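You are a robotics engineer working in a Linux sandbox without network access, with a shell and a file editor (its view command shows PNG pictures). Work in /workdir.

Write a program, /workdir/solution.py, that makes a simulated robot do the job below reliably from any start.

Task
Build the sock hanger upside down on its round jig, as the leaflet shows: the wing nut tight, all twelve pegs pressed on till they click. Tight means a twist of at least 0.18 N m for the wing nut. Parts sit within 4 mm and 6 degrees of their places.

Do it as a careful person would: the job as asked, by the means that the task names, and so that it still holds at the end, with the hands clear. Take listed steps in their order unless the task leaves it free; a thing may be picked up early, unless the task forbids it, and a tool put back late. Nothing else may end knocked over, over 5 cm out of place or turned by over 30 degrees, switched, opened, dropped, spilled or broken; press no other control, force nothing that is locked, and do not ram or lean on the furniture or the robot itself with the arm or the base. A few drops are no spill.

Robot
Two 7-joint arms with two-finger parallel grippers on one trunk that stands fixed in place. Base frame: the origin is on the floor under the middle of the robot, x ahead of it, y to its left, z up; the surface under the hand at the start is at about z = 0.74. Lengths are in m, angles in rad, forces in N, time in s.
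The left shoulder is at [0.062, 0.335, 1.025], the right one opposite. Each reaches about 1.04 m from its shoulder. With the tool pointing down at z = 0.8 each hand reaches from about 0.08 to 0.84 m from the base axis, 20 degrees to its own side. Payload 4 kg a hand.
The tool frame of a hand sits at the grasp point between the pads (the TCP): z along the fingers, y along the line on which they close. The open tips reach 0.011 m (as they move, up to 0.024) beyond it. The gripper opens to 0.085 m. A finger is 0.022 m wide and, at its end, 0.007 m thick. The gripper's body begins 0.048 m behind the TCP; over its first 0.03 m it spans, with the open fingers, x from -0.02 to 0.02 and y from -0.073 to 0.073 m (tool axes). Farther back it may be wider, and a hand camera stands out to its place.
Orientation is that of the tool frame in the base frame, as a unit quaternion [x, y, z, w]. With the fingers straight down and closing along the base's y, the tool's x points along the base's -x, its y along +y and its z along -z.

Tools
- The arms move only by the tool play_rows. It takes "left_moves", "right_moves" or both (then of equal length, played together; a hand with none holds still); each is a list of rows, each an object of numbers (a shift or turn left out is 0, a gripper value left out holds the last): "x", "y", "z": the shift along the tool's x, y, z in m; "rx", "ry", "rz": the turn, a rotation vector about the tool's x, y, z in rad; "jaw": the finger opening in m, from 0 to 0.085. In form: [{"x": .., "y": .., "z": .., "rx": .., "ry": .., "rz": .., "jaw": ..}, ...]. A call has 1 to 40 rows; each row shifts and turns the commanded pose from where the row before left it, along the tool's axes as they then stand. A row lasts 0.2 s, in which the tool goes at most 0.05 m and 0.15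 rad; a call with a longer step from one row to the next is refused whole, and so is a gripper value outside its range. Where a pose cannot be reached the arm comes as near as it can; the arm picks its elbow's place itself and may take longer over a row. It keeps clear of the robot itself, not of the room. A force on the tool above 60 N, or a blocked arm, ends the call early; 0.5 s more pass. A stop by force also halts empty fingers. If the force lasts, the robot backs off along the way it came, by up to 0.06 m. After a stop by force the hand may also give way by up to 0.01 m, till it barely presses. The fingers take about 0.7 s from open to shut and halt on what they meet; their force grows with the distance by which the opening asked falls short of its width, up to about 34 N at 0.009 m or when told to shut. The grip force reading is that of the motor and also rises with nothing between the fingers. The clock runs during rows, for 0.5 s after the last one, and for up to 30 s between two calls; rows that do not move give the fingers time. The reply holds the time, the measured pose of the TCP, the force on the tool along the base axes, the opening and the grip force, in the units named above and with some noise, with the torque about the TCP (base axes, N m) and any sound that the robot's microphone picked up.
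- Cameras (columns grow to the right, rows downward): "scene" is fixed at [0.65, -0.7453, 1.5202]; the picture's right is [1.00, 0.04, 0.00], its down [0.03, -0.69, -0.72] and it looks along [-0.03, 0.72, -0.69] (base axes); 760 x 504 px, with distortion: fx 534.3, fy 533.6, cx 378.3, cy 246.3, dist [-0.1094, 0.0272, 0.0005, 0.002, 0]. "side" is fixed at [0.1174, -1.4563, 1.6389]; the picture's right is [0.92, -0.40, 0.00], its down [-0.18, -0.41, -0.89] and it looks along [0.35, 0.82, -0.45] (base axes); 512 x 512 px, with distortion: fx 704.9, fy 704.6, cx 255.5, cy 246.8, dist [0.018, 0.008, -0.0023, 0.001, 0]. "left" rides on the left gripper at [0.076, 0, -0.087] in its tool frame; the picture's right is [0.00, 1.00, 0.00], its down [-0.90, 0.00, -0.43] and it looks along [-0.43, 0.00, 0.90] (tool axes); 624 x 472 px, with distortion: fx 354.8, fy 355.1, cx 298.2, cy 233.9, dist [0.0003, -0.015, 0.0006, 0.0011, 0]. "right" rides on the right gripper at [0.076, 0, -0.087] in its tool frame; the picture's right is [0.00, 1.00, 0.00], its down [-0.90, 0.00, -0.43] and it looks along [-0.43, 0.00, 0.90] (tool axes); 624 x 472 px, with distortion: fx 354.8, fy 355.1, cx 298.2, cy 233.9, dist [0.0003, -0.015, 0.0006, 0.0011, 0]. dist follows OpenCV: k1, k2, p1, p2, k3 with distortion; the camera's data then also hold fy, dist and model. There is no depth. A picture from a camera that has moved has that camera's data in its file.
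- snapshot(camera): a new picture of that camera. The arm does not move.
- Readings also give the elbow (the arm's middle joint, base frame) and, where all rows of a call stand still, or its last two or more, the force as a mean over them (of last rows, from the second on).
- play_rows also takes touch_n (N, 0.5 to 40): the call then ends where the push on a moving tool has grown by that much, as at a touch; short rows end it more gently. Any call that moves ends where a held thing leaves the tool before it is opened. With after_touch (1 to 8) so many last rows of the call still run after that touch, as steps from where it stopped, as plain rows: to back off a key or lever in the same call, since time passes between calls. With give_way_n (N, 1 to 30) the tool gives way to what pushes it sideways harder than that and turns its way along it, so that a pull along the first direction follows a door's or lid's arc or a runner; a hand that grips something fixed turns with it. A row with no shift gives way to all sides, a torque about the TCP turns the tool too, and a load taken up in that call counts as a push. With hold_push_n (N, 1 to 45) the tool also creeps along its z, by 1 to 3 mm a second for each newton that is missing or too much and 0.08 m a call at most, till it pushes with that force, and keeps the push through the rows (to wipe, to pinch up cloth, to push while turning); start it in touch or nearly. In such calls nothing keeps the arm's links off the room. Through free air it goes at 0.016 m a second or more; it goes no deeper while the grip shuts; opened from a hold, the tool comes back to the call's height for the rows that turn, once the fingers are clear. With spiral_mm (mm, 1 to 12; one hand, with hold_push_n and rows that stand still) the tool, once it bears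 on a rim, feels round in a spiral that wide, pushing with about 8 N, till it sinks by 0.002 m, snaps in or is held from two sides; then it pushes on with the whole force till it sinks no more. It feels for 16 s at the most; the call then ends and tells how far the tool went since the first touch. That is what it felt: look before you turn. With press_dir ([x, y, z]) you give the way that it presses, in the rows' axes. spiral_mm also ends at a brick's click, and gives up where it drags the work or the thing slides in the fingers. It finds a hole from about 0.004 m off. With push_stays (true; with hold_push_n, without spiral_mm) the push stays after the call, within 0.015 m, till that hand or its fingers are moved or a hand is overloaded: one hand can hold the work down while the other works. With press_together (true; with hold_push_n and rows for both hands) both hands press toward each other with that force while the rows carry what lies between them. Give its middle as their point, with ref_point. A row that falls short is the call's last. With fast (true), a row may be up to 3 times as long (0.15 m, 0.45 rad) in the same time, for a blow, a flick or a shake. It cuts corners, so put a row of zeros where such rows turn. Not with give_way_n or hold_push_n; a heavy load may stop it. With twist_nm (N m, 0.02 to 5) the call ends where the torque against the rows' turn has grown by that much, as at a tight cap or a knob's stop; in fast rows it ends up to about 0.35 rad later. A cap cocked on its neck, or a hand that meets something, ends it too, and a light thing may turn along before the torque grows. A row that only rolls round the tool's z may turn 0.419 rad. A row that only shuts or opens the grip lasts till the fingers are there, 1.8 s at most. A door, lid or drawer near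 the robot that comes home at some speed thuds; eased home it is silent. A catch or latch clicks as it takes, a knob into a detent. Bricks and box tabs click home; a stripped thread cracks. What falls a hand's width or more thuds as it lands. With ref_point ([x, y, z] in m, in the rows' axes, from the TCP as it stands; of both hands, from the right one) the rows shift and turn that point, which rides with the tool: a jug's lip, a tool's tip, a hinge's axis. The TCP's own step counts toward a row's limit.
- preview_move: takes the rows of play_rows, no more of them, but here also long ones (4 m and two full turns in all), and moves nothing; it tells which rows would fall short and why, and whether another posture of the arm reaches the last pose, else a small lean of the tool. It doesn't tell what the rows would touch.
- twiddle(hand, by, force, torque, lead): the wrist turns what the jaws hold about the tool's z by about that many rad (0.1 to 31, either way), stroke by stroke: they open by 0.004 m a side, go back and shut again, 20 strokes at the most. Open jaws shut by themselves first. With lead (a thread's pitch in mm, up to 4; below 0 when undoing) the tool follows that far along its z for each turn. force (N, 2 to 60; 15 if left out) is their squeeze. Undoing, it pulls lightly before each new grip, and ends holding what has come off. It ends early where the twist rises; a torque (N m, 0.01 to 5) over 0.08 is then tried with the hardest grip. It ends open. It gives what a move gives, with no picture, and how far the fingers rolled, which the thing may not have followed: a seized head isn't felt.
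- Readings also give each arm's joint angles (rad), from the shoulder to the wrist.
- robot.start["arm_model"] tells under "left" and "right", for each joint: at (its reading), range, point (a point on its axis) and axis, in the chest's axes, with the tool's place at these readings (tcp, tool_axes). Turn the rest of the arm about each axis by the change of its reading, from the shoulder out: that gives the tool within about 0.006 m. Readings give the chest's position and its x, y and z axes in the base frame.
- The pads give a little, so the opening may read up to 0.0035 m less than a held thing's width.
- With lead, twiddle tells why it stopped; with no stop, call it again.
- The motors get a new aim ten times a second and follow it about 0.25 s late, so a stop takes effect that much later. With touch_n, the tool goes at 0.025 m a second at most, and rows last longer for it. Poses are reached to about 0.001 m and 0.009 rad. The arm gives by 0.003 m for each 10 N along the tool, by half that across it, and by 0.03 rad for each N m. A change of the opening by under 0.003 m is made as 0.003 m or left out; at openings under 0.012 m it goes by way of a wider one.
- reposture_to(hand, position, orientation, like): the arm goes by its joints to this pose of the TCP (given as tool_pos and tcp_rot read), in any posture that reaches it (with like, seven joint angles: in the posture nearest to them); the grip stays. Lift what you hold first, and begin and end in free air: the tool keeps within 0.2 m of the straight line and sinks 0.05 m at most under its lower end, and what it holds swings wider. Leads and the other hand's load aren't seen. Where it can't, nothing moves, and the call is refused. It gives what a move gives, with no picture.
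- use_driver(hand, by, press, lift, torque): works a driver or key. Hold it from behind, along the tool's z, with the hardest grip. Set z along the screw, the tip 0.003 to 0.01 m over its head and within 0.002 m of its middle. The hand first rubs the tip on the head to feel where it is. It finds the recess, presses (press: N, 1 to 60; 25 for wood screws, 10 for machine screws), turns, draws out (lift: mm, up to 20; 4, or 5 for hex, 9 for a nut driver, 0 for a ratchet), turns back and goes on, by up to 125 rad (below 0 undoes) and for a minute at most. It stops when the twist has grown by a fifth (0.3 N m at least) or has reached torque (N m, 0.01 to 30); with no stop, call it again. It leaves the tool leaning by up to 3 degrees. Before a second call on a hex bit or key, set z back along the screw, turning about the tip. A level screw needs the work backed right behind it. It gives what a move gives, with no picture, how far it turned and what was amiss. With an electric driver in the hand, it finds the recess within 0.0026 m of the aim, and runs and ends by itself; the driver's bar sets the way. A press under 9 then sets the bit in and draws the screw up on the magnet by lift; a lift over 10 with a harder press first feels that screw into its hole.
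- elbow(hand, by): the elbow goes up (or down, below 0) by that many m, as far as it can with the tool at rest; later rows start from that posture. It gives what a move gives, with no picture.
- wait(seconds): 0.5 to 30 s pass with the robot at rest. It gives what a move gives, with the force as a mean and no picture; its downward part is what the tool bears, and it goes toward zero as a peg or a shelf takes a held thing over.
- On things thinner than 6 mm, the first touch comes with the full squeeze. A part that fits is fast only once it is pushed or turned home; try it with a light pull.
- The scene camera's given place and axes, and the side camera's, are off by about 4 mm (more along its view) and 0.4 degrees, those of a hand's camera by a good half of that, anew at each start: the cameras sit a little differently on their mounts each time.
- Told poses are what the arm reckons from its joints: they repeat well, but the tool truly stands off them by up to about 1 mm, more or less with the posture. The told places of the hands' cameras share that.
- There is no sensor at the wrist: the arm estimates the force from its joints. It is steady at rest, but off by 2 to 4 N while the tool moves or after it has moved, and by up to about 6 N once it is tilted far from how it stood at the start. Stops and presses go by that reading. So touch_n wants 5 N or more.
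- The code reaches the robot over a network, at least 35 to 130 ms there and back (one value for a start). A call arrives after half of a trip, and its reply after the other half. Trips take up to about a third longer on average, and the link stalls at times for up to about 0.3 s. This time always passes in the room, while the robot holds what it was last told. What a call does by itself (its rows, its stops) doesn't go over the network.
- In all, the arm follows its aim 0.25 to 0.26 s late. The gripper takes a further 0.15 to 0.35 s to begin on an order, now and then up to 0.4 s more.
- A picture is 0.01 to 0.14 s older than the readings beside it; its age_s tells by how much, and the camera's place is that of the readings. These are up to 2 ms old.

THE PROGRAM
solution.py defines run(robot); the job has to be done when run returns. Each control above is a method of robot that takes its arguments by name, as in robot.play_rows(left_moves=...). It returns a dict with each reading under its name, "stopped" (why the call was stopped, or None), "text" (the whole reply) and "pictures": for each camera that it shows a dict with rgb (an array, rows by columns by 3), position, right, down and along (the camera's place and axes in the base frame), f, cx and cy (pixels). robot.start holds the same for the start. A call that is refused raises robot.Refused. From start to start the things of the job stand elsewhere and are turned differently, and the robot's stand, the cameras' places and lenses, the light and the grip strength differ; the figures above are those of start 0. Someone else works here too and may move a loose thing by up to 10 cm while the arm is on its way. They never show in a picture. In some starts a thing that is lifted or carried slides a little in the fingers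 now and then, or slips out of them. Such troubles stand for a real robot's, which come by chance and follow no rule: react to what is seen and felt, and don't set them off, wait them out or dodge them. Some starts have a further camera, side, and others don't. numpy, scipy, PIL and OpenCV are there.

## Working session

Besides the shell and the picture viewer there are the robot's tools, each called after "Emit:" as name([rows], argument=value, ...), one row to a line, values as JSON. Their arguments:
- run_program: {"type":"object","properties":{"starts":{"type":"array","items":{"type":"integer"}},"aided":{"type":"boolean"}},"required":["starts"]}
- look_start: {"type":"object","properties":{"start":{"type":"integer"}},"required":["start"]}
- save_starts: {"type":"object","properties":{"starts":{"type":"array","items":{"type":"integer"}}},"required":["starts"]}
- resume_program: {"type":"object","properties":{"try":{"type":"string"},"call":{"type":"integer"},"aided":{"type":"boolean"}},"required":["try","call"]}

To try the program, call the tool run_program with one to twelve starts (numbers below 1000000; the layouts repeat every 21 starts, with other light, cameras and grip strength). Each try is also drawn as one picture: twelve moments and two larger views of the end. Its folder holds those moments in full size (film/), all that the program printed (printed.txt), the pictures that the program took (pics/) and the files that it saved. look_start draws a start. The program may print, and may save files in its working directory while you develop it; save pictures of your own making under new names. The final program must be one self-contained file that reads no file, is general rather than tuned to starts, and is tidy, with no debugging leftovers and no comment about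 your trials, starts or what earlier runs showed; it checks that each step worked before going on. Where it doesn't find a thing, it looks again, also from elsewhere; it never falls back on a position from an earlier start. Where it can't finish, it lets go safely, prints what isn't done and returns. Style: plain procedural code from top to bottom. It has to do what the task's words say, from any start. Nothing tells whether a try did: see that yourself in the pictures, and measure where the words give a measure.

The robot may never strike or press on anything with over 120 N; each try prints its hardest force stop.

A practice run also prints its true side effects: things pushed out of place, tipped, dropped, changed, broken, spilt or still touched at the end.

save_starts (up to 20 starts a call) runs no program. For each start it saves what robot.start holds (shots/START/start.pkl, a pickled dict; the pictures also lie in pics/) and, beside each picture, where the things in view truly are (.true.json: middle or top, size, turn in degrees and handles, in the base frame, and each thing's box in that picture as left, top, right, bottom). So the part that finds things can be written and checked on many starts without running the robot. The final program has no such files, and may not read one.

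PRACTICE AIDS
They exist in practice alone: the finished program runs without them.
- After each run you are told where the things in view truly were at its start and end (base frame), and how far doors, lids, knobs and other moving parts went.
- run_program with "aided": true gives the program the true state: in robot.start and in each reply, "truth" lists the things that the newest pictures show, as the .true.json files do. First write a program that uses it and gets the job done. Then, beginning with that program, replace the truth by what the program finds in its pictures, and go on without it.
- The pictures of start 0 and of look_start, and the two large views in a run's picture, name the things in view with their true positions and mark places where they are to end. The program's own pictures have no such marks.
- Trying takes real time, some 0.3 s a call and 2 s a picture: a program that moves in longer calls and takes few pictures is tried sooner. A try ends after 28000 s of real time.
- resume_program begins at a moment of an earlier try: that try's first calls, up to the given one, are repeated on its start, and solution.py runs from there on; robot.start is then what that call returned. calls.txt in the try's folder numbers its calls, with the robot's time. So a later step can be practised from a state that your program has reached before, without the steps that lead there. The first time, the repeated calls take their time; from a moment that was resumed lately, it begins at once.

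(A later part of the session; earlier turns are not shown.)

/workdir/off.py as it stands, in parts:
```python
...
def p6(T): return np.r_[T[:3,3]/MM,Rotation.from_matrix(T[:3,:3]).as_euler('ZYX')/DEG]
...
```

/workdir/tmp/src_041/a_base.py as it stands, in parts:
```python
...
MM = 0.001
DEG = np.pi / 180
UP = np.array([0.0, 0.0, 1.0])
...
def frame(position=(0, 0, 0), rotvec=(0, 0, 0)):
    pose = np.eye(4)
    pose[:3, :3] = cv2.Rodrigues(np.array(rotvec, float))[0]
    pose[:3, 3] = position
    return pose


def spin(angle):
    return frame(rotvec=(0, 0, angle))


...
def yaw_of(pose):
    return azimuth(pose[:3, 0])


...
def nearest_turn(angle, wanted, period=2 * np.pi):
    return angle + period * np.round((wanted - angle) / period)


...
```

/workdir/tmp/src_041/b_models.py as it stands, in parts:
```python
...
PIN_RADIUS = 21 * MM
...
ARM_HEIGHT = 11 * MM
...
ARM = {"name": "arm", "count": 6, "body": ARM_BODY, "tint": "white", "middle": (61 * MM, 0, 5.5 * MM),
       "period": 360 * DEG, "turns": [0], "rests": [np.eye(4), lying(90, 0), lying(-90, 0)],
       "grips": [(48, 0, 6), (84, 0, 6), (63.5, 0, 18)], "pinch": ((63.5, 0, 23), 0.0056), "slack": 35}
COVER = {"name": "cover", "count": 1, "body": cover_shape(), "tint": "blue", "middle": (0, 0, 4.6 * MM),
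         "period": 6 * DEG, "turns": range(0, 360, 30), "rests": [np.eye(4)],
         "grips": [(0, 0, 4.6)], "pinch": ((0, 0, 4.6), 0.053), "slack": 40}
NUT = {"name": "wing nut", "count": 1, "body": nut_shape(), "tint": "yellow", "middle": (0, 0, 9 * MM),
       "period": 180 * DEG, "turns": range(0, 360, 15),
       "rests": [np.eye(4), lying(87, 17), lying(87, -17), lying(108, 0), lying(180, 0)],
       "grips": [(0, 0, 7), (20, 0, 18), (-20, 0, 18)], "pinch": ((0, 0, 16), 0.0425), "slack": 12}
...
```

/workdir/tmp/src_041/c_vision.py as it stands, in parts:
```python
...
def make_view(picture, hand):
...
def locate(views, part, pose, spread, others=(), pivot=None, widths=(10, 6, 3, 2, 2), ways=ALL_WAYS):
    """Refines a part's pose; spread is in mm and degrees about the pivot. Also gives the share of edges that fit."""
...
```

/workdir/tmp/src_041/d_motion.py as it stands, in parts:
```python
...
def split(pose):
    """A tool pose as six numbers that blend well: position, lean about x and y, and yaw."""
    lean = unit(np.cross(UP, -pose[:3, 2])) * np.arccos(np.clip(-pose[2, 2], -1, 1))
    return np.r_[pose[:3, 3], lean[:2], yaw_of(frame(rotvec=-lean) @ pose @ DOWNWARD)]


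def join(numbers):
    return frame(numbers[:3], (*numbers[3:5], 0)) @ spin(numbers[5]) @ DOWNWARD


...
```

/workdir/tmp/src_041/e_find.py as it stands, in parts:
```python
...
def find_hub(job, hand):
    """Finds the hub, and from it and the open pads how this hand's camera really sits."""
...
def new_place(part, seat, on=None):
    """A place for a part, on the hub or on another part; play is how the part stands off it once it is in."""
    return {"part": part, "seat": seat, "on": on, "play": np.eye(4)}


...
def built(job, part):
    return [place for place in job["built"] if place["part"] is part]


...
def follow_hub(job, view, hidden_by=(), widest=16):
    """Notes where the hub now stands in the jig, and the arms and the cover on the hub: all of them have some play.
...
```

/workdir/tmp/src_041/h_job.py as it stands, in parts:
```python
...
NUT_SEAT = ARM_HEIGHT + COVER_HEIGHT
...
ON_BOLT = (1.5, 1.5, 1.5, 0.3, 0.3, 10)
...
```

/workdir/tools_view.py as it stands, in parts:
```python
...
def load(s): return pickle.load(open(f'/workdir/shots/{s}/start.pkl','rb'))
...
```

```bash
cd /workdir && cat src/h_job.py src/z_debug.py build.py
```

```text
# ---------------------------------------------------------------- the steps of the leaflet

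NUT_SEAT = ARM_HEIGHT + COVER_HEIGHT
THREAD = 7.5 * MM
WING_CLEARANCE = 0.056
TWIST = 0.35
EASE = 0.45
ON_BOLT = (1.5, 1.5, 1.5, 0.3, 0.3, 10)
GIVE_WAY = 0.6 * MM  # for each newton of side force on a peg


def is_in_place(job, hand, place):
    """Whether the part that the hand has just let go is seen in its place; in doubt, it looks from elsewhere too."""
    part = place["part"]
    for swing in (None, -60, 60):
        view = look(job, hand) if swing is None else look_from(job, hand, where(job, place)[:3, 3], 0.2, swing * DEG)
        follow_hub(job, view, [(part["body"], where(job, place))])
        pose, share = locate([view], part, where(job, place), (1, 1, 1, 1, 1, 3), screening(built_bodies(job)))
        off = inv(where(job, place)) @ pose
        if share > 0.35 and length(off[:3, 3]) < 3.5 * MM and length(rotvec_of(off)[:2]) < 4 * DEG:
            return True
    note_loss(job, where(job, place)[:3, 3])
    return False


def lower_into(job, hand, place):
    """Lowers the load over a pin or the bolt till it rests in its place, and lets go there."""
    top = ARM_HEIGHT if place["part"] is ARM else BOLT_TOP
    for _ in range(3):
        if not line_up(job, hand, place, top - place["seat"][2, 3] + 4 * MM):
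            return False
        move(job, hand, raised(where(job, place), -MM) @ hand["load"]["grasp"], touch_n=TOUCH)
        if not still_holds(job, hand):
            return False
        sight(job, hand)
        aside, above, angle = off_place(job, hand, place)
        if aside < 2.5 * MM and above < 4 * MM and angle < 6 * DEG:
            let_go(job, hand)
            return True
    return False


def lay_in(job, hand, place):
    return lower_into(job, hand, place) and is_in_place(job, hand, place)


def nudge(job, hand, pose):
    """Closes the fingers on the end of an arm, pushes it gently to this pose, and opens them again."""
    holds = [grasp_at((98, 0, 6), 3, 0.0128, 0.05, yaw, pitch) for pitch in (-5, -15, -25, -35) for yaw in (0, 180)]
    for tool in [pose @ hold["grasp"] for hold in holds if reaches(job, hand, pose @ hold["grasp"], None, EASY_REACH)][:1]:
        travel(job, hand, raised(tool, 0.025), 0.05)
        if not move(job, hand, tool, touch_n=TOUCH)["stopped"]:
            set_jaw(job, hand, 0.011)
            move(job, hand, tool, step=0.003, touch_n=TOUCH)
            set_jaw(job, hand, 0.05)


def straighten_arms(job, hand):
    """Turning the nut turns the hub a little under the arms; nudges them back in line, first one way and then the other.

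    The whole hanger gives way within its play in the jig, so each nudge goes as much further as the last fell short.
    """
    look_over(job, hand)
    for sense in (1, -1):
        aims = {}
        for _ in range(5):
            askew = [(k, arm) for k, arm in enumerate(built(job, ARM)) if sense * yaw_of(arm["play"]) > 1.5 * DEG]
            if not askew:
                break
            for k, arm in askew:
                aim = aims.get(k, where(job, arm)) @ spin(-yaw_of(arm["play"]))
                aims[k] = where(job, arm) @ spin(np.clip(yaw_of(inv(where(job, arm)) @ aim), -9 * DEG, 9 * DEG))
                nudge(job, hand, aims[k])
            look_over(job, hand)


def tighten(job, hand, idle):
    """Turns on in small steps till the twist, read at rest, stays well above the one asked for."""
    twists = [idle]
    while min(twists[-2:]) < idle + TWIST and len(twists) < 12:
        twists.append(play(job, hand, [{"rz": 0.1}] + [{"x": 0.0}] * 4)[hand["name"] + "_moment"][2])
    return min(twists[-2:]) >= idle + TWIST


def screw_on(job, hand, place):
    """Sets the nut on the bolt and turns it, half a turn at a time, till it is tight.

    Each stroke turns about a point halfway back to where the hub stood, so that the hub does not wander in the jig.
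    When the nut first bears on the cover, it is eased a little while the arms are set straight.
    """
    home, grip_height = job["hub"][:3, 3], hand["load"]["grasp"][2, 3]
    start_yaw = bearing(hand, hand_pose(home, 0)) + 1.5 * np.pi
    place["seat"] = frame((NUT_SEAT + THREAD) * UP)
    place["seat"] = place["seat"] @ spin(start_yaw - split(where(job, place) @ hand["load"]["grasp"])[5])
    if not lower_into(job, hand, place):
        return False
    nut, idle_twists, straight, tight = where(job, place), [], False, False
    for _ in range(30):
        set_jaw(job, hand, WING_CLEARANCE)
        view = look(job, hand)
        nut, share = max((locate([view], NUT, nut @ spin(turn * DEG), ON_BOLT) for turn in (0, -25, 25)), key=best_fit)
        height = nut[2, 3] - home[2] - NUT_SEAT
        if not tight and (share < 0.3 or length(nut[:2, 3] - home[:2]) > 7 * MM):
            note_loss(job, home)
            return False
        follow_hub(job, view, [(NUT["body"], nut)])
        if tight and height > 3 * MM:
            raise Stuck("the wing nut jams above the cover")
        if tight:
            place["seat"] = frame(NUT_SEAT * UP) @ spin(yaw_of(nut) - yaw_of(job["hub"]))
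            return True
        yaw = nearest_turn(yaw_of(nut), start_yaw, np.pi)
        roll(job, hand, wound_yaw(hand) - yaw)
        move(job, hand, hand_pose(np.r_[(nut[:2, 3] + home[:2]) / 2, nut[2, 3] + grip_height], yaw))
        set_jaw(job, hand, 0.0)
        push = {"hold_push_n": 5} if height > THREAD - 1.5 * MM else {}
        reply = roll(job, hand, yaw - start_yaw + np.pi, twist_nm=0.35, **push)
        if not reply["stopped"]:
            idle_twists.append(reply[hand["name"] + "_moment"][2])
        elif straight:
            tight = tighten(job, hand, np.median(idle_twists or [0.1]))
        elif height < 3.5 * MM:
            roll(job, hand, -EASE)
            set_jaw(job, hand, WING_CLEARANCE)
            grip, straight = hand["pose"], True
            straighten_arms(job, hand)
            travel(job, hand, grip, WING_CLEARANCE)
        nut = frame(nut[:3, 3], (0, 0, wound_yaw(hand)))
    raise Stuck("the wing nut does not run down its thread")


def clicked(job):
    return "snap" in job["heard"] or "click" in job["heard"]


def press(job, hand, place, shift):
    """Presses the held peg down in steps, this far beside its place, till it clicks; then eases off.

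    The arm bends under the push, so each step also sets the peg upright again and gives way to the side force.
    """
    start, aim, idle = hand["pose"], hand["pose"], hand["force"]
    steps = [shift - off_place(job, hand, place)[1] * UP] + [-0.005 * UP] * 16
    for step in steps:
        foot = frame((aim @ inv(hand["load"]["grasp"]))[:3, 3])
        righting = foot @ frame(rotvec=rotvec_of(start @ inv(hand["pose"])) * (1, 1, 0)) @ inv(foot)
        goal = frame(step + GIVE_WAY * (hand["force"] - idle) * (1, 1, 0)) @ righting @ aim
        stopped = play(job, hand, rows_through(aim, [goal], 0.004) + [{"x": 0.0}] * 2)["stopped"]
        aim = hand["pose"] if stopped else goal
        aside, above, _ = off_place(job, hand, place)
        if stopped or clicked(job) or hand["force"][2] - idle[2] > 52 or (aside > 6 * MM and above > 6 * MM) or above < -8 * MM:
            break
    play(job, hand, rows_through(aim, [hand["pose"]], 0.01) + [{"x": 0.0}] * 2)


def press_on(job, hand, place):
    """Presses the held peg on its stud till it clicks, and lets go. Where it does not, it tries a little to each side."""
    job["heard"] = ""
    for x, y in [(0, 0), (0, 0), (1.5, 0), (-1.5, 0), (0, 1.5), (0, -1.5)]:
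        if not line_up(job, hand, place, STUD_TOP - ARM_HEIGHT + 0.01):
            return False
        press(job, hand, place, np.array([x, y, 0]) * MM)
        if clicked(job):
            let_go(job, hand)
            return is_in_place(job, hand, place)
        move(job, hand, raised(hand["pose"], 0.02), step=0.004)
        if not still_holds(job, hand):
            return False
    return False


def fill(job, places, put_in):
    """Fetches a part for each of the places, the farthest first, and puts it in."""
    part, changes = places[0]["part"], 0
    for _ in range(len(places) + 8):
        hand = job["hand"]
        places.sort(key=lambda place: -length(apply(where(job, place), part["middle"]) - hand["shoulder"]))
        place = fetch(job, hand, places)
        if not place:
            if changes == 2:
                raise Stuck(f"no further {part['name']} was found where it can be picked up")
            change_hands(job)
            changes += 1
            continue
        easiest = min(like_poses(job, place), key=lambda pose: stretch(hand, pose @ hand["load"]["grasp"]))
        place["seat"] = inv(where(job, place["on"])) @ easiest
        if put_in(job, hand, place):
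            job["built"].append(place)
            places = without(places, place)
        else:
            if hand["load"]:
                give_back(job, hand)
            look_over(job, hand)
        if not places:
            return
    raise Stuck(f"the next {part['name']} does not go into its place")


def work_with(job, name):
    if job["hand"] is not job[name]:
        change_hands(job)
    return job["hand"]


def build(job):
    for name, parts in (("left", [ARM]), ("right", [PEG, COVER, NUT])):
        find_hub(job, work_with(job, name))
        survey(job, job["hand"], parts)
    job["board"] = [(BOARD_PATCH, frame(peg["pose"][:3, 3])) for peg in loose(job, PEG) if bottom_of(peg) > job["table"] + 5 * MM]
    work_with(job, "left")
    fill(job, [new_place(ARM, spin(k * 60 * DEG) @ frame((PIN_RADIUS, 0, 0))) for k in range(6)], lay_in)
    work_with(job, "right")
    fill(job, [new_place(COVER, frame(ARM_HEIGHT * UP))], lay_in)
    work_with(job, "right")
    fill(job, [new_place(NUT, frame((NUT_SEAT + THREAD) * UP))], screw_on)
    straighten_arms(job, work_with(job, "right"))
    if any(abs(yaw_of(arm["play"])) > 3.5 * DEG for arm in built(job, ARM)):
        print("Not done: an arm could not be set straight on the hub.")
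    job["ceiling"] = job["hub"][2, 3] + ARM_HEIGHT + PEG_HEIGHT + 0.008
    for stud in STUDS:
        work_with(job, "right")
        fill(job, [new_place(PEG, frame((stud, 0, ARM_HEIGHT)), arm) for arm in built(job, ARM)], press_on)


def new_job(robot):
    job = {"robot": robot, "table": 0.74, "ceiling": 0.9, "loose": [], "built": [], "board": [], "heard": "",
           "lost at": None, "tried": []}
    for name in ("left", "right"):
        model = robot.start["arm_model"][name]
        job[name] = {"name": name, "load": None, "mount error": np.eye(4), "model": model,
                     "shoulder": np.array(robot.start["chest position"]) + np.array(model["point"][0]) * (1, 1, 0),
                     "roll sense": -np.sign(np.dot(model["axis"][6], model["tool_axes"][2]))}
    job["hand"] = job["left"]
    take_readings(job, robot.start)
    return job


def run(robot):
    job = new_job(robot)
    try:
        build(job)
    except (Stuck, robot.Refused) as trouble:
        undone = [f"{part['count'] - len(built(job, part))} x {part['name']}"
                  for part in (ARM, COVER, NUT, PEG) if len(built(job, part)) < part["count"]]
        print(f"Stopped, because {trouble}. Not fitted: {', '.join(undone)}.")
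        if still_holds(job, job["hand"]):
            give_back(job, job["hand"])
    park(job, job["hand"])


# ================================================================ debug only
import pickle, sys, io, time as _time, traceback, base64
np.set_printoptions(precision=1, suppress=True, linewidth=200)
_LIMIT = 6000; _T0 = _time.time(); _LOG = open('log.txt', 'w'); _T = {'views': [], 'fits': [], 'calls': 0, 'depth': 0}
def log(*a): print('%4d' % _T['calls'], *a, file=_LOG, flush=True)
def p6(T): return np.r_[T[:3, 3] / MM, Rotation.from_matrix(T[:3, :3]).as_euler('ZYX') / DEG]
def t6(T): return p6(T @ DOWNWARD) * [1, 1, 1, 1, -1, 1]
_CONST = {k: v for k, v in list(globals().items()) if isinstance(v, dict) and k.isupper() and not k.startswith('_')}
_CONST.update({k + '.body': v['body'] for k, v in list(_CONST.items()) if 'body' in v})
class _P(pickle.Pickler):
    def persistent_id(self, o):
        if isinstance(o, _Proxy): return 'robot'
        if isinstance(o, dict):
            for k, v in _CONST.items():
                if v is o: return k
def _load(f, robot=None):
    class U(pickle.Unpickler):
        def persistent_load(self, k): return robot if k == 'robot' else _CONST[k]
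    return U(f).load()
class _Proxy:
    def __init__(s, r): s._r = r; s.start = r.start; s.Refused = r.Refused
    def __getattr__(s, n):
        f = getattr(s._r, n)
        def g(**k):
            assert _time.time() - _T0 < _LIMIT, 'dev limit'
            _T['calls'] += 1
            try: r = f(**k)
            except s.Refused as e: log('REFUSED', n, str(e)[:300]); raise
            _T['last'] = r
            if n not in ('snapshot', 'preview_move'):
                hs = [h for h in ('left', 'right') if h + '_moves' in k or k.get('hand') == h] or ['right']; h = hs[0]
                known = ('time', 'chest', 'left_', 'right_', 'stopped')
                extra = [l for l in r['text'].split('\n') if not l.startswith(known) and 'joints allow' not in l]
                T = frame(r[h + '_tool_pos'], Rotation.from_quat(r[h + '_tcp_rot']).as_rotvec())
                log('   ', n[:4], h[0], len(k.get(h + '_moves', [])), t6(T), 'F', r[h + '_force'], 'Mz', r[h + '_moment'][2], 'w %.1f' % (r[h + '_opening'] / MM), 'j7', r[h + '_joint angles'][6],
                    't', r['time'], 'W%d' % (_time.time() - _T0), 'q%.1f/%.1f/%.1f' % tuple(r[h + '_joint angles'][i] for i in (2, 4, 5)), 'E%.2f/%.2f/%.2f' % tuple(r[h + '_elbow']), {a: b for a, b in k.items() if 'moves' not in a} or '', r['stopped'] or '', extra or '')
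            return r
        return g
_make_view = make_view
def make_view(picture, hand):
    v = _make_view(picture, hand); v['id'] = len(_T['views'])
    _T['views'].append((dict(picture), hand['mount error'], hand['opening'], _T['calls'])); return v
_locate = locate
def locate(views, part, pose, spread, others=(), pivot=None, **k):
    out, share = _locate(views, part, pose, spread, others, pivot, **k)
    if not _T['depth']:
        _T['fits'].append(dict(views=[v['id'] for v in views], part=part, pose=pose, spread=spread, others=others, pivot=pivot, k=k, out=out, share=share))
        ref = pivot if pivot is not None else frame(pose[:3, 3])
        log('  fit#%d v%d' % (len(_T['fits']) - 1, views[0]['id']), part['name'], 'held' if pivot is not None else '', p6(out), 'd', p6(inv(ref) @ out @ inv(pose) @ ref), 'share %.2f' % share)
    return out, share
def _wrap(name, quiet=False, after=None):
    if name not in globals(): return
    f = globals()[name]
    def g(*a, **k):
        if not quiet: log('>', name, *[x.get('name') or x.get('part', {}).get('name', '') for x in a if isinstance(x, dict) and 'robot' not in x])
        _T['depth'] += quiet
        try: r = f(*a, **k)
        finally: _T['depth'] -= quiet
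        if after: after(r, *a)
        return r
    globals()[name] = g
def _save(job, tag):
    _P(open('job_%04d_%s.pkl' % (_T['calls'], tag), 'wb')).dump(job)
def _loose(job): return [(t['part']['name'][0] + ('' if is_upright(t['pose']) else '/%d' % (np.arccos(t['pose'][2, 2]) / DEG)), *np.round(np.r_[middle_of(t)[:2] / MM, bottom_of(t) / MM, p6(t['pose'])[3]]).astype(int).tolist(), round(float(t.get('merit',0)), 2)) for t in job['loose']]
_wrap('search', True); _wrap('scan', True, lambda r, job, views, part, th: log('  scan v%d' % views[0]['id'], part['name'], th, 'missing', missing(job, part), 'W%d' % (_time.time() - _T0)))
_wrap('find_hub', True, lambda r, job, hand: (log('hub', p6(job['hub']), 'mount', p6(hand['mount error'])), _save(job, 'hub')))
_wrap('hunt', False, lambda r, job, hand, part: (log('loose', [t for t in _loose(job) if t[0][0] == part['name'][0]]), _save(job, 'hunt')))
_wrap('survey', False, lambda r, job, *a: (log('loose', [t for t in _loose(job) if t[0][0] in [p['name'][0] for p in a[1]]]), _save(job, 'survey')))
_wrap('fetch', False, lambda r, job, *a: _save(job, 'fetch'))
_wrap('note_loss', False, lambda r, job, *a: print('loss', _T['calls'], end='; '))
_wrap('follow_hub', True, lambda r, job, view, *a: log('  hub v%d' % view['id'], p6(job['hub'])[[0, 1, 3]], np.array([yaw_of(t['play']) / DEG for t in built(job, ARM)]), 's', ''.join('%d' % min(9, s * 10) for s in r)))
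_wrap('press', True, lambda r, job, hand, place, f: log('  pressed', np.array(off_place(job, hand, place)) / (MM, MM, DEG), '%.1f' % (off_place(job, hand, place)[1] / MM), job['heard']))
_wrap('line_up', False, lambda r, job, hand, place, h: log('  lined', r, np.array(off_place(job, hand, place)) / (MM, MM, DEG) if hand['load'] else ''))
_wrap('is_in_place', False, lambda r, *a: log('  in place', r))
for _n in ('pick_up', 'put_down', 'give_back', 'let_go', 'drag', 'press_on', 'change_hands', 'look_over'): _wrap(_n)
for _n in ('fill', 'straighten_arms'): _wrap(_n, False, lambda r, job, *a, n=_n: _save(job, n))
_run = run
def _finish():
    _P(open('trace.pkl', 'wb')).dump({'views': _T['views'], 'fits': _T['fits']})
def _resume(robot, blob, calls):
    job = _load(io.BytesIO(base64.b64decode(blob)), robot); _T['calls'] = calls
    for t in job['loose']: t.setdefault('merit', t.get('share'))
    for h in ('left', 'right'): job[h].setdefault('model', _MODEL[h])
    robot.start.setdefault('chest position', [0, 0, 1.025])
    if 'left_tool_pos' in robot.start: take_readings(job, robot.start)
    return job
def run(robot):
    try: (_body if '_body' in globals() else _run)(_Proxy(robot))
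    except Exception: log(traceback.format_exc()); print(traceback.format_exc().splitlines()[-1][:100])
    finally: _finish()
"""build.py [final] | [job.pkl body.py]"""
import sys,glob,base64,re
src=''.join(open(f).read() for f in sorted(glob.glob('/workdir/src/[a-y]_*.py')))
a=sys.argv[1:]
if a!=['final']:
    src+=open('/workdir/src/z_debug.py').read()
    if a and a[0].endswith('.py'): src+=open(a[0]).read()
    elif a:
        f=glob.glob(a[0])[0]; n=int(re.search(r'job_(\d+)',f).group(1)); print('resume at call',n)
        body=''.join('    '+l for l in open(a[1]))
        import pickle; src+='_MODEL='+repr(pickle.load(open('/workdir/shots/0/start.pkl','rb'))['arm_model'])
        src+=f"\ndef _body(robot):\n    job=_resume(robot,{base64.b64encode(open(f,'rb').read())!r},{n}); left,right=job['left'],job['right']\n{body}\n"
open('/workdir/solution.py','w').write(src)
compile(src,'solution.py','exec')
```

```bash
cd /workdir && grep -n "" runs/042_start119/calls.txt | sed -n '150,330p' | cut -c1-170
```

```text
150:150 274.2 s snapshot
151:151 278.8 s play_rows
152:152 283.2 s play_rows
153:153 283.3 s snapshot
154:154 284.6 s play_rows
155:155 286.9 s play_rows
156:156 288.0 s play_rows
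157:157 289.9 s play_rows
158:158 291.5 s play_rows
159:159 292.9 s play_rows
160:160 296.7 s play_rows
161:161 299.7 s play_rows
162:162 299.8 s snapshot
163:163 301.8 s play_rows
164:164 301.9 s snapshot
165:165 303.8 s play_rows
166:166 303.9 s snapshot
167:167 306.6 s play_rows
168:168 306.6 s snapshot
169:169 308.4 s play_rows
170:170 309.5 s play_rows
171:171 309.6 s snapshot
172:172 314.9 s play_rows
173:173 314.9 s snapshot
174:174 316.2 s play_rows
175:175 318.4 s play_rows
176:176 319.6 s play_rows
177:177 320.8 s play_rows
178:178 322.4 s play_rows
179:179 324.0 s play_rows
180:180 325.1 s play_rows
181:181 326.9 s play_rows
182:182 328.0 s play_rows
183:183 329.2 s play_rows
184:184 332.5 s play_rows
185:185 332.5 s snapshot
186:186 333.9 s play_rows
187:187 336.1 s play_rows
188:188 337.2 s play_rows
189:189 338.4 s play_rows
190:190 340.0 s play_rows
191:191 341.4 s play_rows
192:192 346.8 s play_rows
193:193 350.4 s play_rows
194:194 350.5 s snapshot
195:195 352.6 s play_rows
196:196 352.7 s snapshot
197:197 354.5 s play_rows
198:198 354.6 s snapshot
199:199 356.4 s play_rows
200:200 356.5 s snapshot
201:201 358.4 s play_rows
202:202 358.4 s snapshot
203:203 360.1 s play_rows
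204:204 361.3 s play_rows
205:205 362.4 s play_rows
206:206 362.5 s snapshot
207:207 364.0 s play_rows
208:208 365.2 s play_rows
209:209 366.6 s play_rows
210:210 372.1 s play_rows
211:211 373.9 s play_rows
212:212 374.0 s snapshot
213:213 378.4 s play_rows
214:214 379.6 s play_rows
215:215 381.0 s play_rows
216:216 387.9 s play_rows
217:217 389.7 s play_rows
218:218 389.8 s snapshot
219:219 394.4 s play_rows
220:220 395.5 s play_rows
221:221 396.9 s play_rows
222:222 406.0 s play_rows
223:223 407.8 s play_rows
224:224 407.8 s snapshot
225:225 412.4 s play_rows
226:226 413.5 s play_rows
227:227 415.3 s play_rows
228:228 422.0 s play_rows
229:229 423.8 s play_rows
230:230 423.8 s snapshot
231:231 428.4 s play_rows
232:232 429.5 s play_rows
233:233 430.9 s play_rows
234:234 434.8 s play_rows
235:235 436.2 s play_rows
236:236 436.3 s snapshot
237:237 440.9 s play_rows
238:238 442.1 s play_rows
239:239 443.8 s play_rows
240:240 447.9 s play_rows
241:241 449.2 s play_rows
242:242 449.3 s snapshot
243:243 454.0 s play_rows
244:244 455.2 s play_rows
245:245 456.8 s play_rows
246:246 460.7 s play_rows
247:247 462.1 s play_rows
248:248 462.1 s snapshot
249:249 466.7 s play_rows
250:250 467.8 s play_rows
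251:251 469.4 s play_rows
252:252 474.1 s play_rows
253:253 476.2 s play_rows
254:254 476.3 s snapshot
255:255 480.6 s play_rows
256:256 481.8 s play_rows
257:257 483.2 s play_rows
258:258 487.0 s play_rows
259:259 488.4 s play_rows
260:260 488.4 s snapshot
261:261 492.9 s play_rows
262:262 494.0 s play_rows
263:263 495.6 s play_rows
264:264 499.5 s play_rows
265:265 500.9 s play_rows
266:266 500.9 s snapshot
267:267 505.4 s play_rows
268:268 506.6 s play_rows
269:269 508.3 s play_rows
270:270 512.9 s play_rows
271:271 515.1 s play_rows
272:272 515.1 s snapshot
273:273 519.5 s play_rows
274:274 520.7 s play_rows
275:275 522.9 s play_rows
276:276 526.7 s play_rows
277:277 528.8 s play_rows
278:278 528.9 s snapshot
279:279 533.3 s play_rows
280:280 534.5 s play_rows
281:281 536.1 s play_rows
282:282 538.2 s play_rows
283:283 539.4 s play_rows
284:284 540.7 s play_rows
285:285 546.3 s play_rows
286:286 546.4 s snapshot
287:287 552.2 s play_rows
288:288 552.3 s snapshot
289:289 556.7 s play_rows
290:290 558.7 s play_rows
291:291 560.3 s play_rows
292:292 561.5 s play_rows
293:293 562.8 s play_rows
294:294 566.0 s play_rows
295:295 568.0 s play_rows
296:296 569.6 s play_rows
297:297 570.7 s play_rows
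298:298 572.1 s play_rows
299:299 574.1 s play_rows
300:300 574.2 s snapshot
301:301 580.0 s play_rows
302:302 580.1 s snapshot
303:303 584.3 s play_rows
304:304 586.2 s play_rows
305:305 587.6 s play_rows
306:306 588.8 s play_rows
307:307 590.2 s play_rows
308:308 593.4 s play_rows
309:309 595.4 s play_rows
310:310 597.0 s play_rows
311:311 598.1 s play_rows
312:312 599.5 s play_rows
313:313 601.5 s play_rows
314:314 601.6 s snapshot
315:315 607.4 s play_rows
316:316 607.5 s snapshot
317:317 611.9 s play_rows
318:318 613.9 s play_rows
319:319 615.2 s play_rows
320:320 616.4 s play_rows
321:321 617.8 s play_rows
322:322 621.0 s play_rows
323:323 623.0 s play_rows
324:324 624.6 s play_rows
325:325 625.8 s play_rows
326:326 627.1 s play_rows
327:327 629.1 s play_rows
328:328 629.2 s snapshot
329:329 635.0 s play_rows
330:330 635.1 s snapshot
```

```bash
cd /workdir && ls runs/042_start119/pics | grep png | tr '\n' ' ' | cut -c1-4000; echo; cat tmp/t50.py; cat runs/042_start119/pics/$(ls runs/042_start119/pics | grep json | sed -n 60p)
```

```text
000_left.png 000_right.png 000_scene.png 000_side.png 003_left.png 005_left.png 008_left.png 010_left.png 013_left.png 016_left.png 018_left.png 023_right.png 025_right.png 028_right.png 030_right.png 033_right.png 035_right.png 039_left.png 051_left.png 053_left.png 055_left.png 059_left.png 061_left.png 073_left.png 075_left.png 078_left.png 080_left.png 083_left.png 086_left.png 096_left.png 099_left.png 101_left.png 104_left.png 107_left.png 118_left.png 120_left.png 122_left.png 125_left.png 128_left.png 138_left.png 140_left.png 142_left.png 145_left.png 148_left.png 161_left.png 172_left.png 174_left.png 176_left.png 179_left.png 183_right.png 193_right.png 195_right.png 197_right.png 199_right.png 202_right.png 205_right.png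 218_right.png 228_right.png 230_right.png 232_right.png 234_right.png 236_right.png 240_right.png 247_right.png 253_right.png 260_right.png 267_right.png 273_right.png 280_right.png 286_right.png 293_right.png 299_right.png 306_right.png 312_right.png 319_right.png 327_right.png 330_right.png 342_right.png 344_right.png 357_right.png 359_right.png 372_right.png 374_right.png 377_right.png 379_right.png 382_right.png 384_right.png 386_right.png 388_right.png 390_right.png 393_right.png 395_right.png 397_right.png 399_right.png 401_right.png 404_right.png 406_right.png 408_right.png 410_right.png 412_right.png 414_right.png 417_right.png 419_right.png 421_right.png 423_right.png 425_right.png 427_right.png 431_right.png 435_right.png 437_right.png 439_right.png 441_right.png 444_right.png 447_right.png 449_right.png 451_right.png 454_right.png 456_right.png 458_right.png 460_right.png 462_right.png 464_right.png 467_right.png 469_right.png 471_right.png 473_right.png 475_right.png 477_right.png 480_right.png 482_right.png 484_right.png 486_right.png 488_right.png 490_right.png 493_right.png 495_right.png 497_right.png 499_right.png 501_right.png 503_right.png 506_right.png 508_right.png 510_right.png 512_right.png 514_right.png 516_right.png 518_right.png 520_right.png 522_right.png 526_right.png 530_right.png 532_right.png 535_right.png 537_right.png 539_right.png 542_right.png 544_right.png 546_right.png 548_right.png 550_right.png 552_right.png 554_right.png 556_right.png 558_right.png 561_right.png 563_right.png 565_right.png 567_right.png 569_right.png 571_right.png 574_left.png 576_left.png 578_left.png 581_left.png 583_left.png 585_left.png 587_left.png 589_left.png 591_left.png 593_left.png 595_left.png 597_left.png 600_left.png 602_left.png 604_left.png 606_left.png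 608_left.png 610_left.png 612_left.png 614_left.png 616_left.png 618_left.png 631_left.png 634_left.png 636_left.png 638_left.png 640_left.png 642_left.png 644_left.png 646_left.png 649_left.png 651_left.png 653_left.png 655_left.png 657_left.png 660_left.png 662_left.png 664_left.png 666_left.png 669_left.png 671_left.png 673_left.png 676_right.png 678_right.png 680_right.png 682_right.png 684_right.png 686_right.png 688_right.png 690_right.png 692_right.png 695_right.png 697_right.png 699_right.png 701_right.png 703_right.png 705_right.png 707_right.png 709_right.png 711_right.png 713_right.png 715_right.png 717_right.png 721_right.png 725_right.png 727_right.png 730_right.png 732_right.png 734_right.png 736_right.png 738_right.png 740_right.png 742_right.png 744_right.png 746_right.png 749_right.png 751_right.png 753_right.png 755_right.png 757_right.png 759_right.png 761_right.png 763_right.png 765_right.png 

# replay the hub/arm tracking on the saved pictures of a final-build try
exec(open('/workdir/off.py').read())
from PIL import Image
run=sys.argv[1]; lo,hi=int(sys.argv[2]),int(sys.argv[3])
files=[f for f in sorted(glob.glob(f'/workdir/runs/{run}/pics/*.png')) if '/000_' not in f]
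calls=[int(l.split()[0]) for l in open(f'/workdir/runs/{run}/calls.txt') if 'snapshot' in l]
def pic(f):
    c=json.load(open(f[:-3]+'json')); c['rgb']=np.array(Image.open(f).convert('RGB')); return c
R=[(n,f) for n,f in zip(calls,files) if 'right' in f]
hand={'mount error':np.eye(4),'opening':0.085,'name':'right'}
job={'table':0.74,'built':[],'loose':[],'hub':frame((0.6853,0,0.8225))@spin(30*DEG)}
it=iter(R)
def look_from(*a,**k):
    return make_view(pic(next(it)[1]),hand)
find_hub(job,hand); print('hub',p6(job['hub']))
job['hub']=frame(job['hub'][:3,3])@spin(nearest_turn(yaw_of(job['hub']),30*DEG,60*DEG))
job['built']=[new_place(ARM, spin(k*60*DEG)@frame((PIN_RADIUS,0,0))) for k in range(6)]+[new_place(COVER, frame(ARM_HEIGHT*UP))]
for n,f in R:
    if lo<=n<=hi:
        v=make_view(pic(f),hand); s=follow_hub(job,v,widest=30)
        print(n,f[-13:-10],'cam',(v['tool'][:3,3]/MM).round(),'hub',p6(job['hub'])[[0,1,3]],np.array([yaw_of(t['play'])/DEG for t in built(job,ARM)]).round(1),''.join('%d'%min(9,x*10) for x in s))
print('MOUNT',hand['mount error'].round(6).tolist())
{"position": [0.6497, 0.0682, 0.975], "right": [0.8957, 0.4442, 0.0208], "down": [0.3935, -0.8133, 0.4285], "along": [0.2073, -0.3757, -0.9033], "f": 354.8, "cx": 298.2, "cy": 233.9, "fy": 355.1, "dist": [0.0003, -0.015, 0.0006, 0.0011, 0], "model": "radial", "age_s": 0.019}
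```

```bash
cd /workdir && cat off.py | head -40; cat > tmp/sheet.py <<'E'
import sys,glob
from PIL import Image, ImageDraw
run=sys.argv[1]; out=sys.argv[2]; ids=[int(a) for a in sys.argv[3:]]
fs=[glob.glob(f'/workdir/runs/{run}/pics/{i:03d}_*.png')[0] for i in ids]
n=len(fs); cols=3 if n>4 else 2; rows=(n+cols-1)//cols
W,H=624,472
sc=0.8 if cols==3 else 1
im=Image.new('RGB',(int(W*sc)*cols,int(H*sc)*rows))
for k,f in enumerate(fs):
    p=Image.open(f).convert('RGB').resize((int(W*sc),int(H*sc)),Image.LANCZOS); ImageDraw.Draw(p).text((4,4),f.split('/')[-1],fill=(255,0,255))
    im.paste(p,((k%cols)*int(W*sc),(k//cols)*int(H*sc)))
im.save(out)
E
python tmp/sheet.py 042_start119 tmp/s1.png 312 319 327 330 372 374 377 379 382; sed -n '330,400p' runs/042_start119/calls.txt | tr '\n' ';'
```

```text
import sys,glob,pickle,time,json
import numpy as np
np.set_printoptions(precision=2,suppress=True,linewidth=170)
for f in sorted(glob.glob('/workdir/src/[a-y]_*.py')): exec(compile(open(f).read(),f,'exec'))
from tools_view import shots,sheet,load
def overlay(view,items,s=2,pad=20,size=None,whole=False):
    L=[visible_edges(view,p,pose,[(view['fingers'],view['tool'],False)]*(p is not PADS)+list(o))['where'] for p,pose,o in items]
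    raw=view['raw']; P=np.concatenate(L+[np.zeros((0,2))])
    if whole or not len(P): x0,y0,x1,y1=0,0,raw.shape[1],raw.shape[0]
    else: x0,y0=np.maximum(P.min(0)-pad,0).astype(int); x1,y1=np.minimum(P.max(0)+pad,raw.shape[1::-1]).astype(int)
    if size: s=size/max(x1-x0,y1-y0)
    im=cv2.resize(raw[y0:y1,x0:x1],None,fx=s,fy=s,interpolation=cv2.INTER_CUBIC)
    for pts,col in zip(L,[(0,255,0),(255,0,255),(0,255,255),(255,255,0)]*20):
        for p in pts: cv2.circle(im,tuple(np.round(((p-[x0,y0]+0.5)*s-0.5)*16).astype(int)),13,col,-1,cv2.LINE_AA,4)
    return im
def mkv(c,err=np.eye(4)):
    v=make_view(c,{'mount error':err,'opening':c['w']}); v['raw']=c['rgb']; return v
def p6(T): return np.r_[T[:3,3]/MM,Rotation.from_matrix(T[:3,:3]).as_euler('ZYX')/DEG]
_CONST={k:v for k,v in list(globals().items()) if isinstance(v,dict) and k.isupper()}
_CONST.update({k+'.body':v['body'] for k,v in list(_CONST.items()) if 'body' in v})
def unp(f):
    class U(pickle.Unpickler):
        def persistent_load(self,k): return None if k=='robot' else _CONST.get(k)
    return U(open(f,'rb')).load()
def trace(run): return unp(glob.glob(f'/workdir/runs/{run}*/trace.pkl')[0])
def tview(T,i):
    c,err,w,_=T['views'][i]; v=make_view(c,{'mount error':err,'opening':w}); v['raw']=c['rgb']; return v
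330 635.1 s snapshot;331 638.6 s play_rows;332 639.4 s play_rows;333 639.5 s snapshot;334 645.1 s play_rows;335 645.2 s snapshot;336 651.0 s play_rows;337 651.1 s snapshot;338 654.7 s play_rows;339 654.8 s snapshot;340 657.2 s play_rows;341 657.3 s snapshot;342 659.7 s play_rows;343 659.8 s snapshot;344 683.0 s play_rows;345 683.1 s snapshot;346 685.5 s play_rows;347 685.6 s snapshot;348 688.0 s play_rows;349 688.1 s snapshot;350 716.0 s play_rows;351 716.0 s snapshot;352 718.4 s play_rows;353 718.5 s snapshot;354 720.9 s play_rows;355 721.0 s snapshot;356 748.9 s play_rows;357 749.0 s snapshot;358 751.5 s play_rows;359 751.6 s snapshot;360 754.1 s play_rows;361 754.2 s snapshot;362 781.9 s play_rows;363 782.0 s snapshot;364 784.4 s play_rows;365 784.5 s snapshot;366 786.9 s play_rows;367 787.0 s snapshot;368 815.4 s play_rows;369 815.5 s snapshot;370 818.4 s play_rows;371 818.4 s snapshot;372 820.5 s play_rows;373 820.6 s snapshot;374 840.6 s play_rows;375 840.7 s snapshot;376 843.1 s play_rows;377 843.2 s snapshot;378 846.0 s play_rows;379 846.1 s snapshot;380 870.1 s play_rows;381 872.7 s play_rows;382 872.7 s snapshot;383 875.3 s elbow;384 883.9 s play_rows;385 887.1 s play_rows;386 887.2 s snapshot;387 889.7 s play_rows;388 889.8 s snapshot;389 913.0 s play_rows;390 913.0 s snapshot;391 915.5 s play_rows;392 915.5 s snapshot;393 918.3 s play_rows;394 918.4 s snapshot;395 945.3 s elbow;396 949.9 s play_rows;397 950.0 s snapshot;398 952.8 s play_rows;399 952.9 s snapshot;400 955.3 s play_rows;
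```

View /workdir/tmp/s1.png

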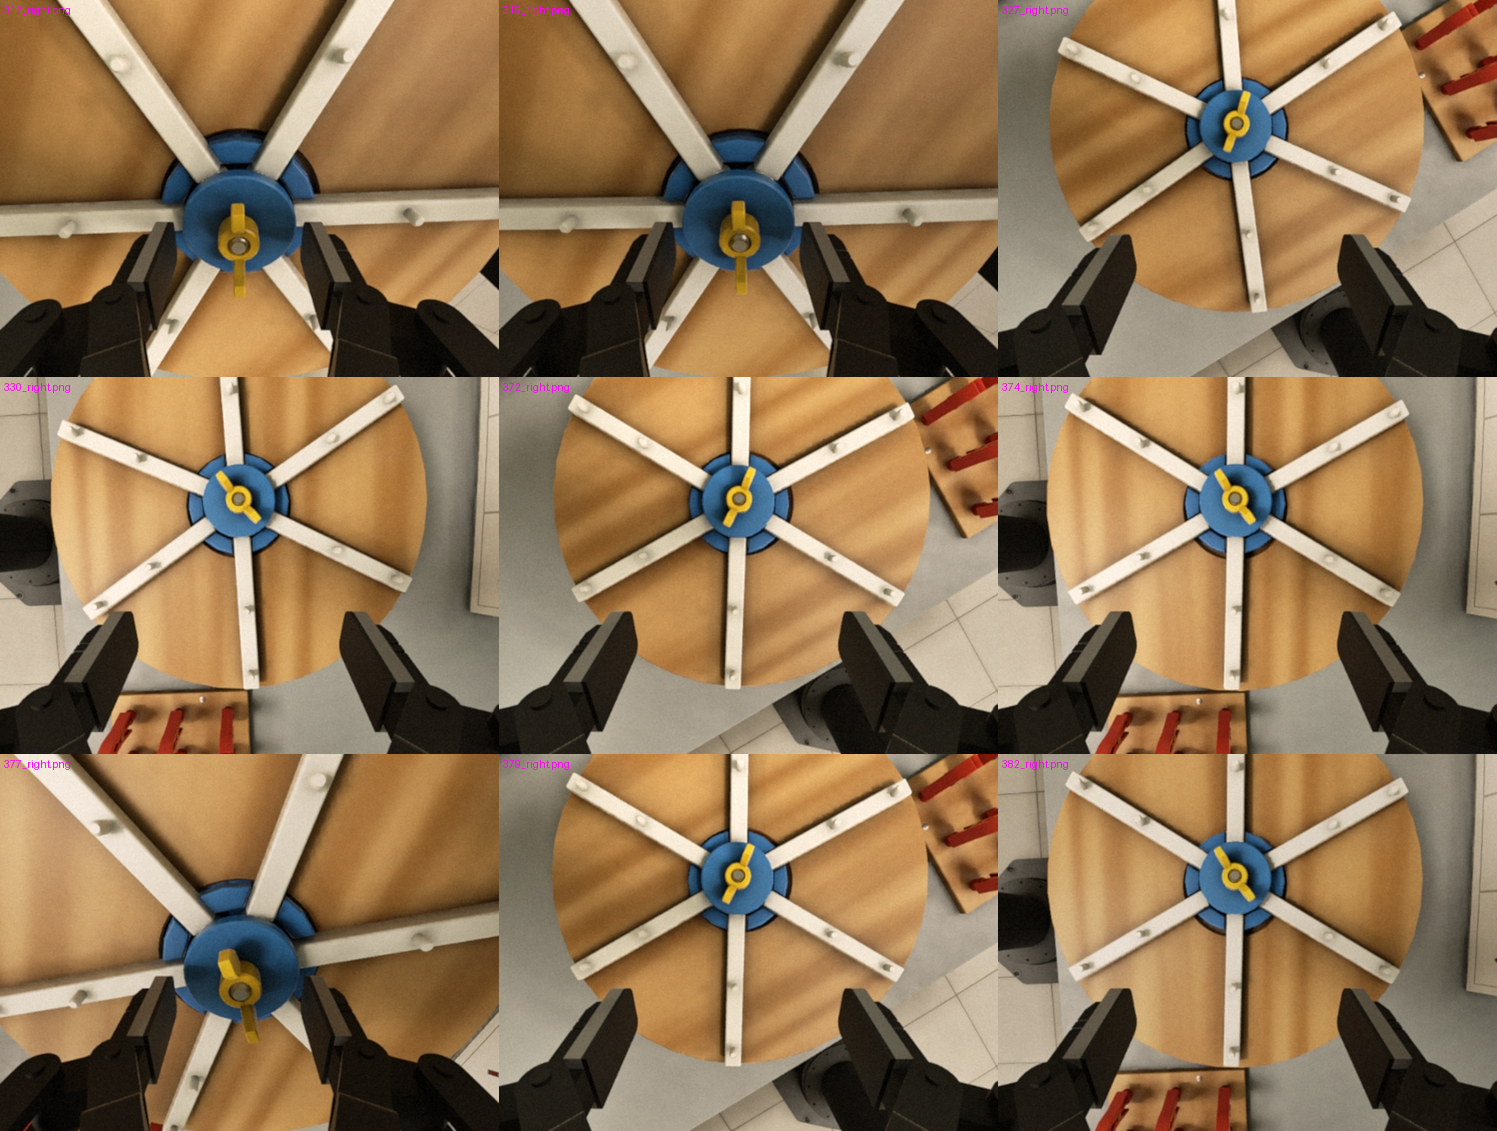

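```bash
cd /workdir && cat > tmp/t70.py <<'E'
exec(open('/workdir/off.py').read())
from PIL import Image
run='042_start119'
files=[f for f in sorted(glob.glob(f'/workdir/runs/{run}/pics/*.png')) if '/000_' not in f]
calls=[int(l.split()[0]) for l in open(f'/workdir/runs/{run}/calls.txt') if 'snapshot' in l]
def pic(f):
    c=json.load(open(f[:-3]+'json')); c['rgb']=np.array(Image.open(f).convert('RGB')); return c
R=[(n,f) for n,f in zip(calls,files) if 'right' in f]
hand={'mount error':np.eye(4),'opening':0.085,'name':'right'}
job={'table':0.74,'built':[],'loose':[],'hub':frame((0.6853,0,0.8225))@spin(30*DEG)}
it=iter(R)
def look_from(*a,**k):
    return make_view(pic(next(it)[1]),hand)
find_hub(job,hand); print('hub',p6(job['hub']))
job['hub']=frame(job['hub'][:3,3])@spin(nearest_turn(yaw_of(job['hub']),30*DEG,60*DEG))
job['built']=[new_place(ARM, spin(k*60*DEG)@frame((PIN_RADIUS,0,0))) for k in range(6)]+[new_place(COVER, frame(ARM_HEIGHT*UP))]
nut=None
for n,f in R:
    if 160<=n<=337:
        hand['opening']=0.056
        v=make_view(pic(f),hand); s=follow_hub(job,v,widest=30)
        ty=split(v['tool'])[5]
        line=f"{n} {f[-13:-10]} tool {(v['tool'][:3,3]/MM).round(1)} {ty/DEG:.0f} hub {p6(job['hub'])[[0,1,3]]} {np.array([yaw_of(t['play'])/DEG for t in built(job,ARM)]).round(1)} "+''.join('%d'%min(9,x*10) for x in s)
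        if n>=206 and v['tool'][2,3]<0.87:
            r=[locate([v],NUT,frame(job['hub'][:3,3]+(NUT_SEAT+h)*UP)@spin(ty+t*DEG),ON_BOLT) for t in (0,-25,25) for h in (0.001,0.005)]
            p,sh=max(r,key=best_fit); line+=f" nut {p6(p)[:4]} {sh:.2f}"
            if n==333:
                for t in (0,-25,25):
                    for last in (nut,):
                        q,s2=locate([v],NUT,frame(last[:3,3],(0,0,ty))@spin(t*DEG),ON_BOLT); print('  from last',p6(last)[:4],t,p6(q)[:4],s2)
            nut=p
        print(line)
E
python tmp/t70.py
```

```text
hub [685.53   0.65 822.75  30.06   0.     0.  ]
162 193 tool [684.6   0.4 904.2] -150 hub [685.87   0.59  30.27] [-0.4 -0.4 -0.3 -1.  -0.3 -0.2] 47926280
164 195 tool [684.2  -0.6 885.4] -151 hub [686.57   1.02  29.9 ] [ 0.1  0.  -0.1 -0.7 -0.5  0.1] 49906090
166 197 tool [685.   -0.  885.3] -150 hub [685.96   1.04  29.26] [ 0.7  0.7 -2.   0.3 -0.4  0.8] 46916090
168 199 tool [685.5   0.2 857.5] -150 hub [686.64   1.03  29.95] [ 0.1  0.4 -0.1 -0.8 -1.3 -0.1] 89738444
171 202 tool [680.6  -2.  885.9] -150 hub [686.67   1.02  30.05] [-0.1 -0.1  0.7 -0.9 -1.3 -0. ] 89969695
173 205 tool [ 756.5 -356.9  815.8] 160 hub [686.67   1.02  30.05] [-0.1 -0.1  0.7 -0.9 -1.3 -0. ] 00000000
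185 218 tool [ 746.5 -319.3  815.7] 130 hub [686.67   1.02  30.05] [-0.1 -0.1  0.7 -0.9 -1.3 -0. ] 00000000
194 228 tool [683.5  -0.1 908.9] -62 hub [685.53   0.82  30.03] [ 0.1 -0.4 -0.1 -0.9 -1.8  2.4] 79798003
196 230 tool [684.9   0.2 888.3] -63 hub [685.3    0.98  29.62] [ 0.6  0.   0.3 -0.4 -2.9 -1.2] 66998003
198 232 tool [684.8   1.5 887.7] -64 hub [685.29   0.78  29.8 ] [ 0.4 -0.2  0.1 -0.7 -2.3 -1.1] 68996002
200 234 tool [684.    0.4 887.9] -64 hub [685.23   0.94  29.78] [ 0.4 -0.2  0.1 -0.6 -1.6 -2.6] 68997003
202 236 tool [683.9   0.8 876.6] -65 hub [685.     0.45  29.2 ] [ 1.3  0.4  0.5 -0.2 -3.  -4.4] 69997002
206 240 tool [682.9   1.  905.8] -65 hub [684.48   0.19  30.21] [-0.1 -1.  -0.7 -1.1  0.3  0.3] 89998194
212 247 tool [686.2   0.1 876.2] 118 hub [685.33   0.97  28.18] [1.7 1.6 2.1 1.3 2.6 2.4] 67994995
218 253 tool [686.1   2.1 875.6] 118 hub [686.27   1.56  29.72] [-0.3  0.4  0.7 -0.4  0.2 -0.1] 69998995
224 260 tool [686.    1.8 875.4] 118 hub [686.42   1.    30.27] [-0.5 -0.2 -0.1 -1.2 -0.5 -0.5] 89997995
230 267 tool [686.2   1.6 874.5] 118 hub [686.58   0.82  30.33] [-0.5 -0.2 -0.1 -1.3 -0.6 -0.5] 89997995
236 273 tool [687.    0.1 875.2] 118 hub [686.74   1.16  30.56] [-0.8 -0.5 -0.3 -0.9 -0.8 -0.8] 79997994
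242 280 tool [687.6   1.  874.9] 118 hub [686.42   0.76  30.35] [-0.3 -0.2 -0.1 -0.9 -0.5 -0.3] 89998994
248 286 tool [687.6  -0.1 873.8] 118 hub [686.34  -0.38  30.38] [ 0.  -0.2 -0.2 -0.8 -1.  -0.1] 89997894
254 293 tool [686.3  -0.5 873.3] 118 hub [686.2   -0.68  30.5 ] [-0.3 -0.6  0.3 -1.3 -1.1 -0.1] 79998995
260 299 tool [686.6  -0.8 872.9] 118 hub [686.27  -1.09  30.51] [-0.1 -0.5  0.5 -1.7 -1.1  0.1] 79994995
266 306 tool [687.2  -0.4 871.8] 118 hub [686.37  -0.5   30.45] [-0.2 -0.5  0.1 -1.  -1.1 -0.2] 79997995
272 312 tool [686.7   0.  871.2] 118 hub [686.19   0.75  30.09] [-0.2 -0.3  0.9 -0.3 -0.7 -0.2] 89999995
278 319 tool [687.3  -0.2 872.4] 118 hub [686.18   0.25  28.95] [-0.2 -0.3  2.4  0.9 -1.2 -0.2] 79999995
286 327 tool [626.7  38.6 951.6] 148 hub [686.3    0.83  32.23] [ 0.4  0.4  3.2  1.7 -0.5  0.2] 69939994
288 330 tool [682.5 -69.7 951.2] -92 hub [685.48   1.76  31.97] [ 0.5  0.6  3.5  2.  -0.3  0.4] 79988264
300 342 tool [625.6  39.2 951.5] 148 hub [686.59   1.49  29.16] [ 0.6  0.6  3.3  1.8 -0.5  0.5] 69969994
302 344 tool [684.3 -68.9 950.7] -92 hub [685.77   2.43  28.95] [ 0.6  0.8  3.6  2.  -0.2  0.5] 89997114
314 357 tool [625.7  40.  951.1] 148 hub [686.31   2.39  26.65] [ 0.8  0.9  2.1  2.  -0.2  0.6] 79849894
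316 359 tool [683.  -68.1 951.1] -92 hub [685.47   3.14  26.57] [ 0.7  0.9  2.3  2.2 -0.1  0.6] 89998614
328 372 tool [626.2  40.8 951.4] 148 hub [686.36   2.45  26.64] [ 0.7  0.8 -0.4  1.1 -0.2  0.5] 69999993
330 374 tool [683.3 -68.2 950.6] -92 hub [685.68   3.43  26.63] [ 0.6  0.7 -0.4  1.1 -0.2  0.4] 89998914
333 377 tool [685.7  -0.5 870.2] -74 hub [685.44   2.98  26.89] [ 0.3  0.2 -0.6  0.8 -0.5 -0.1] 68998965
335 379 tool [625.7  41.4 951.1] 148 hub [686.39   2.67  26.92] [ 0.4  0.6 -0.7  0.8 -0.5  0.2] 69999994
337 382 tool [683.9 -68.1 951.3] -92 hub [685.66   3.75  26.67] [ 0.5  0.8 -0.4  1.1 -0.2  0.4] 89999914
```

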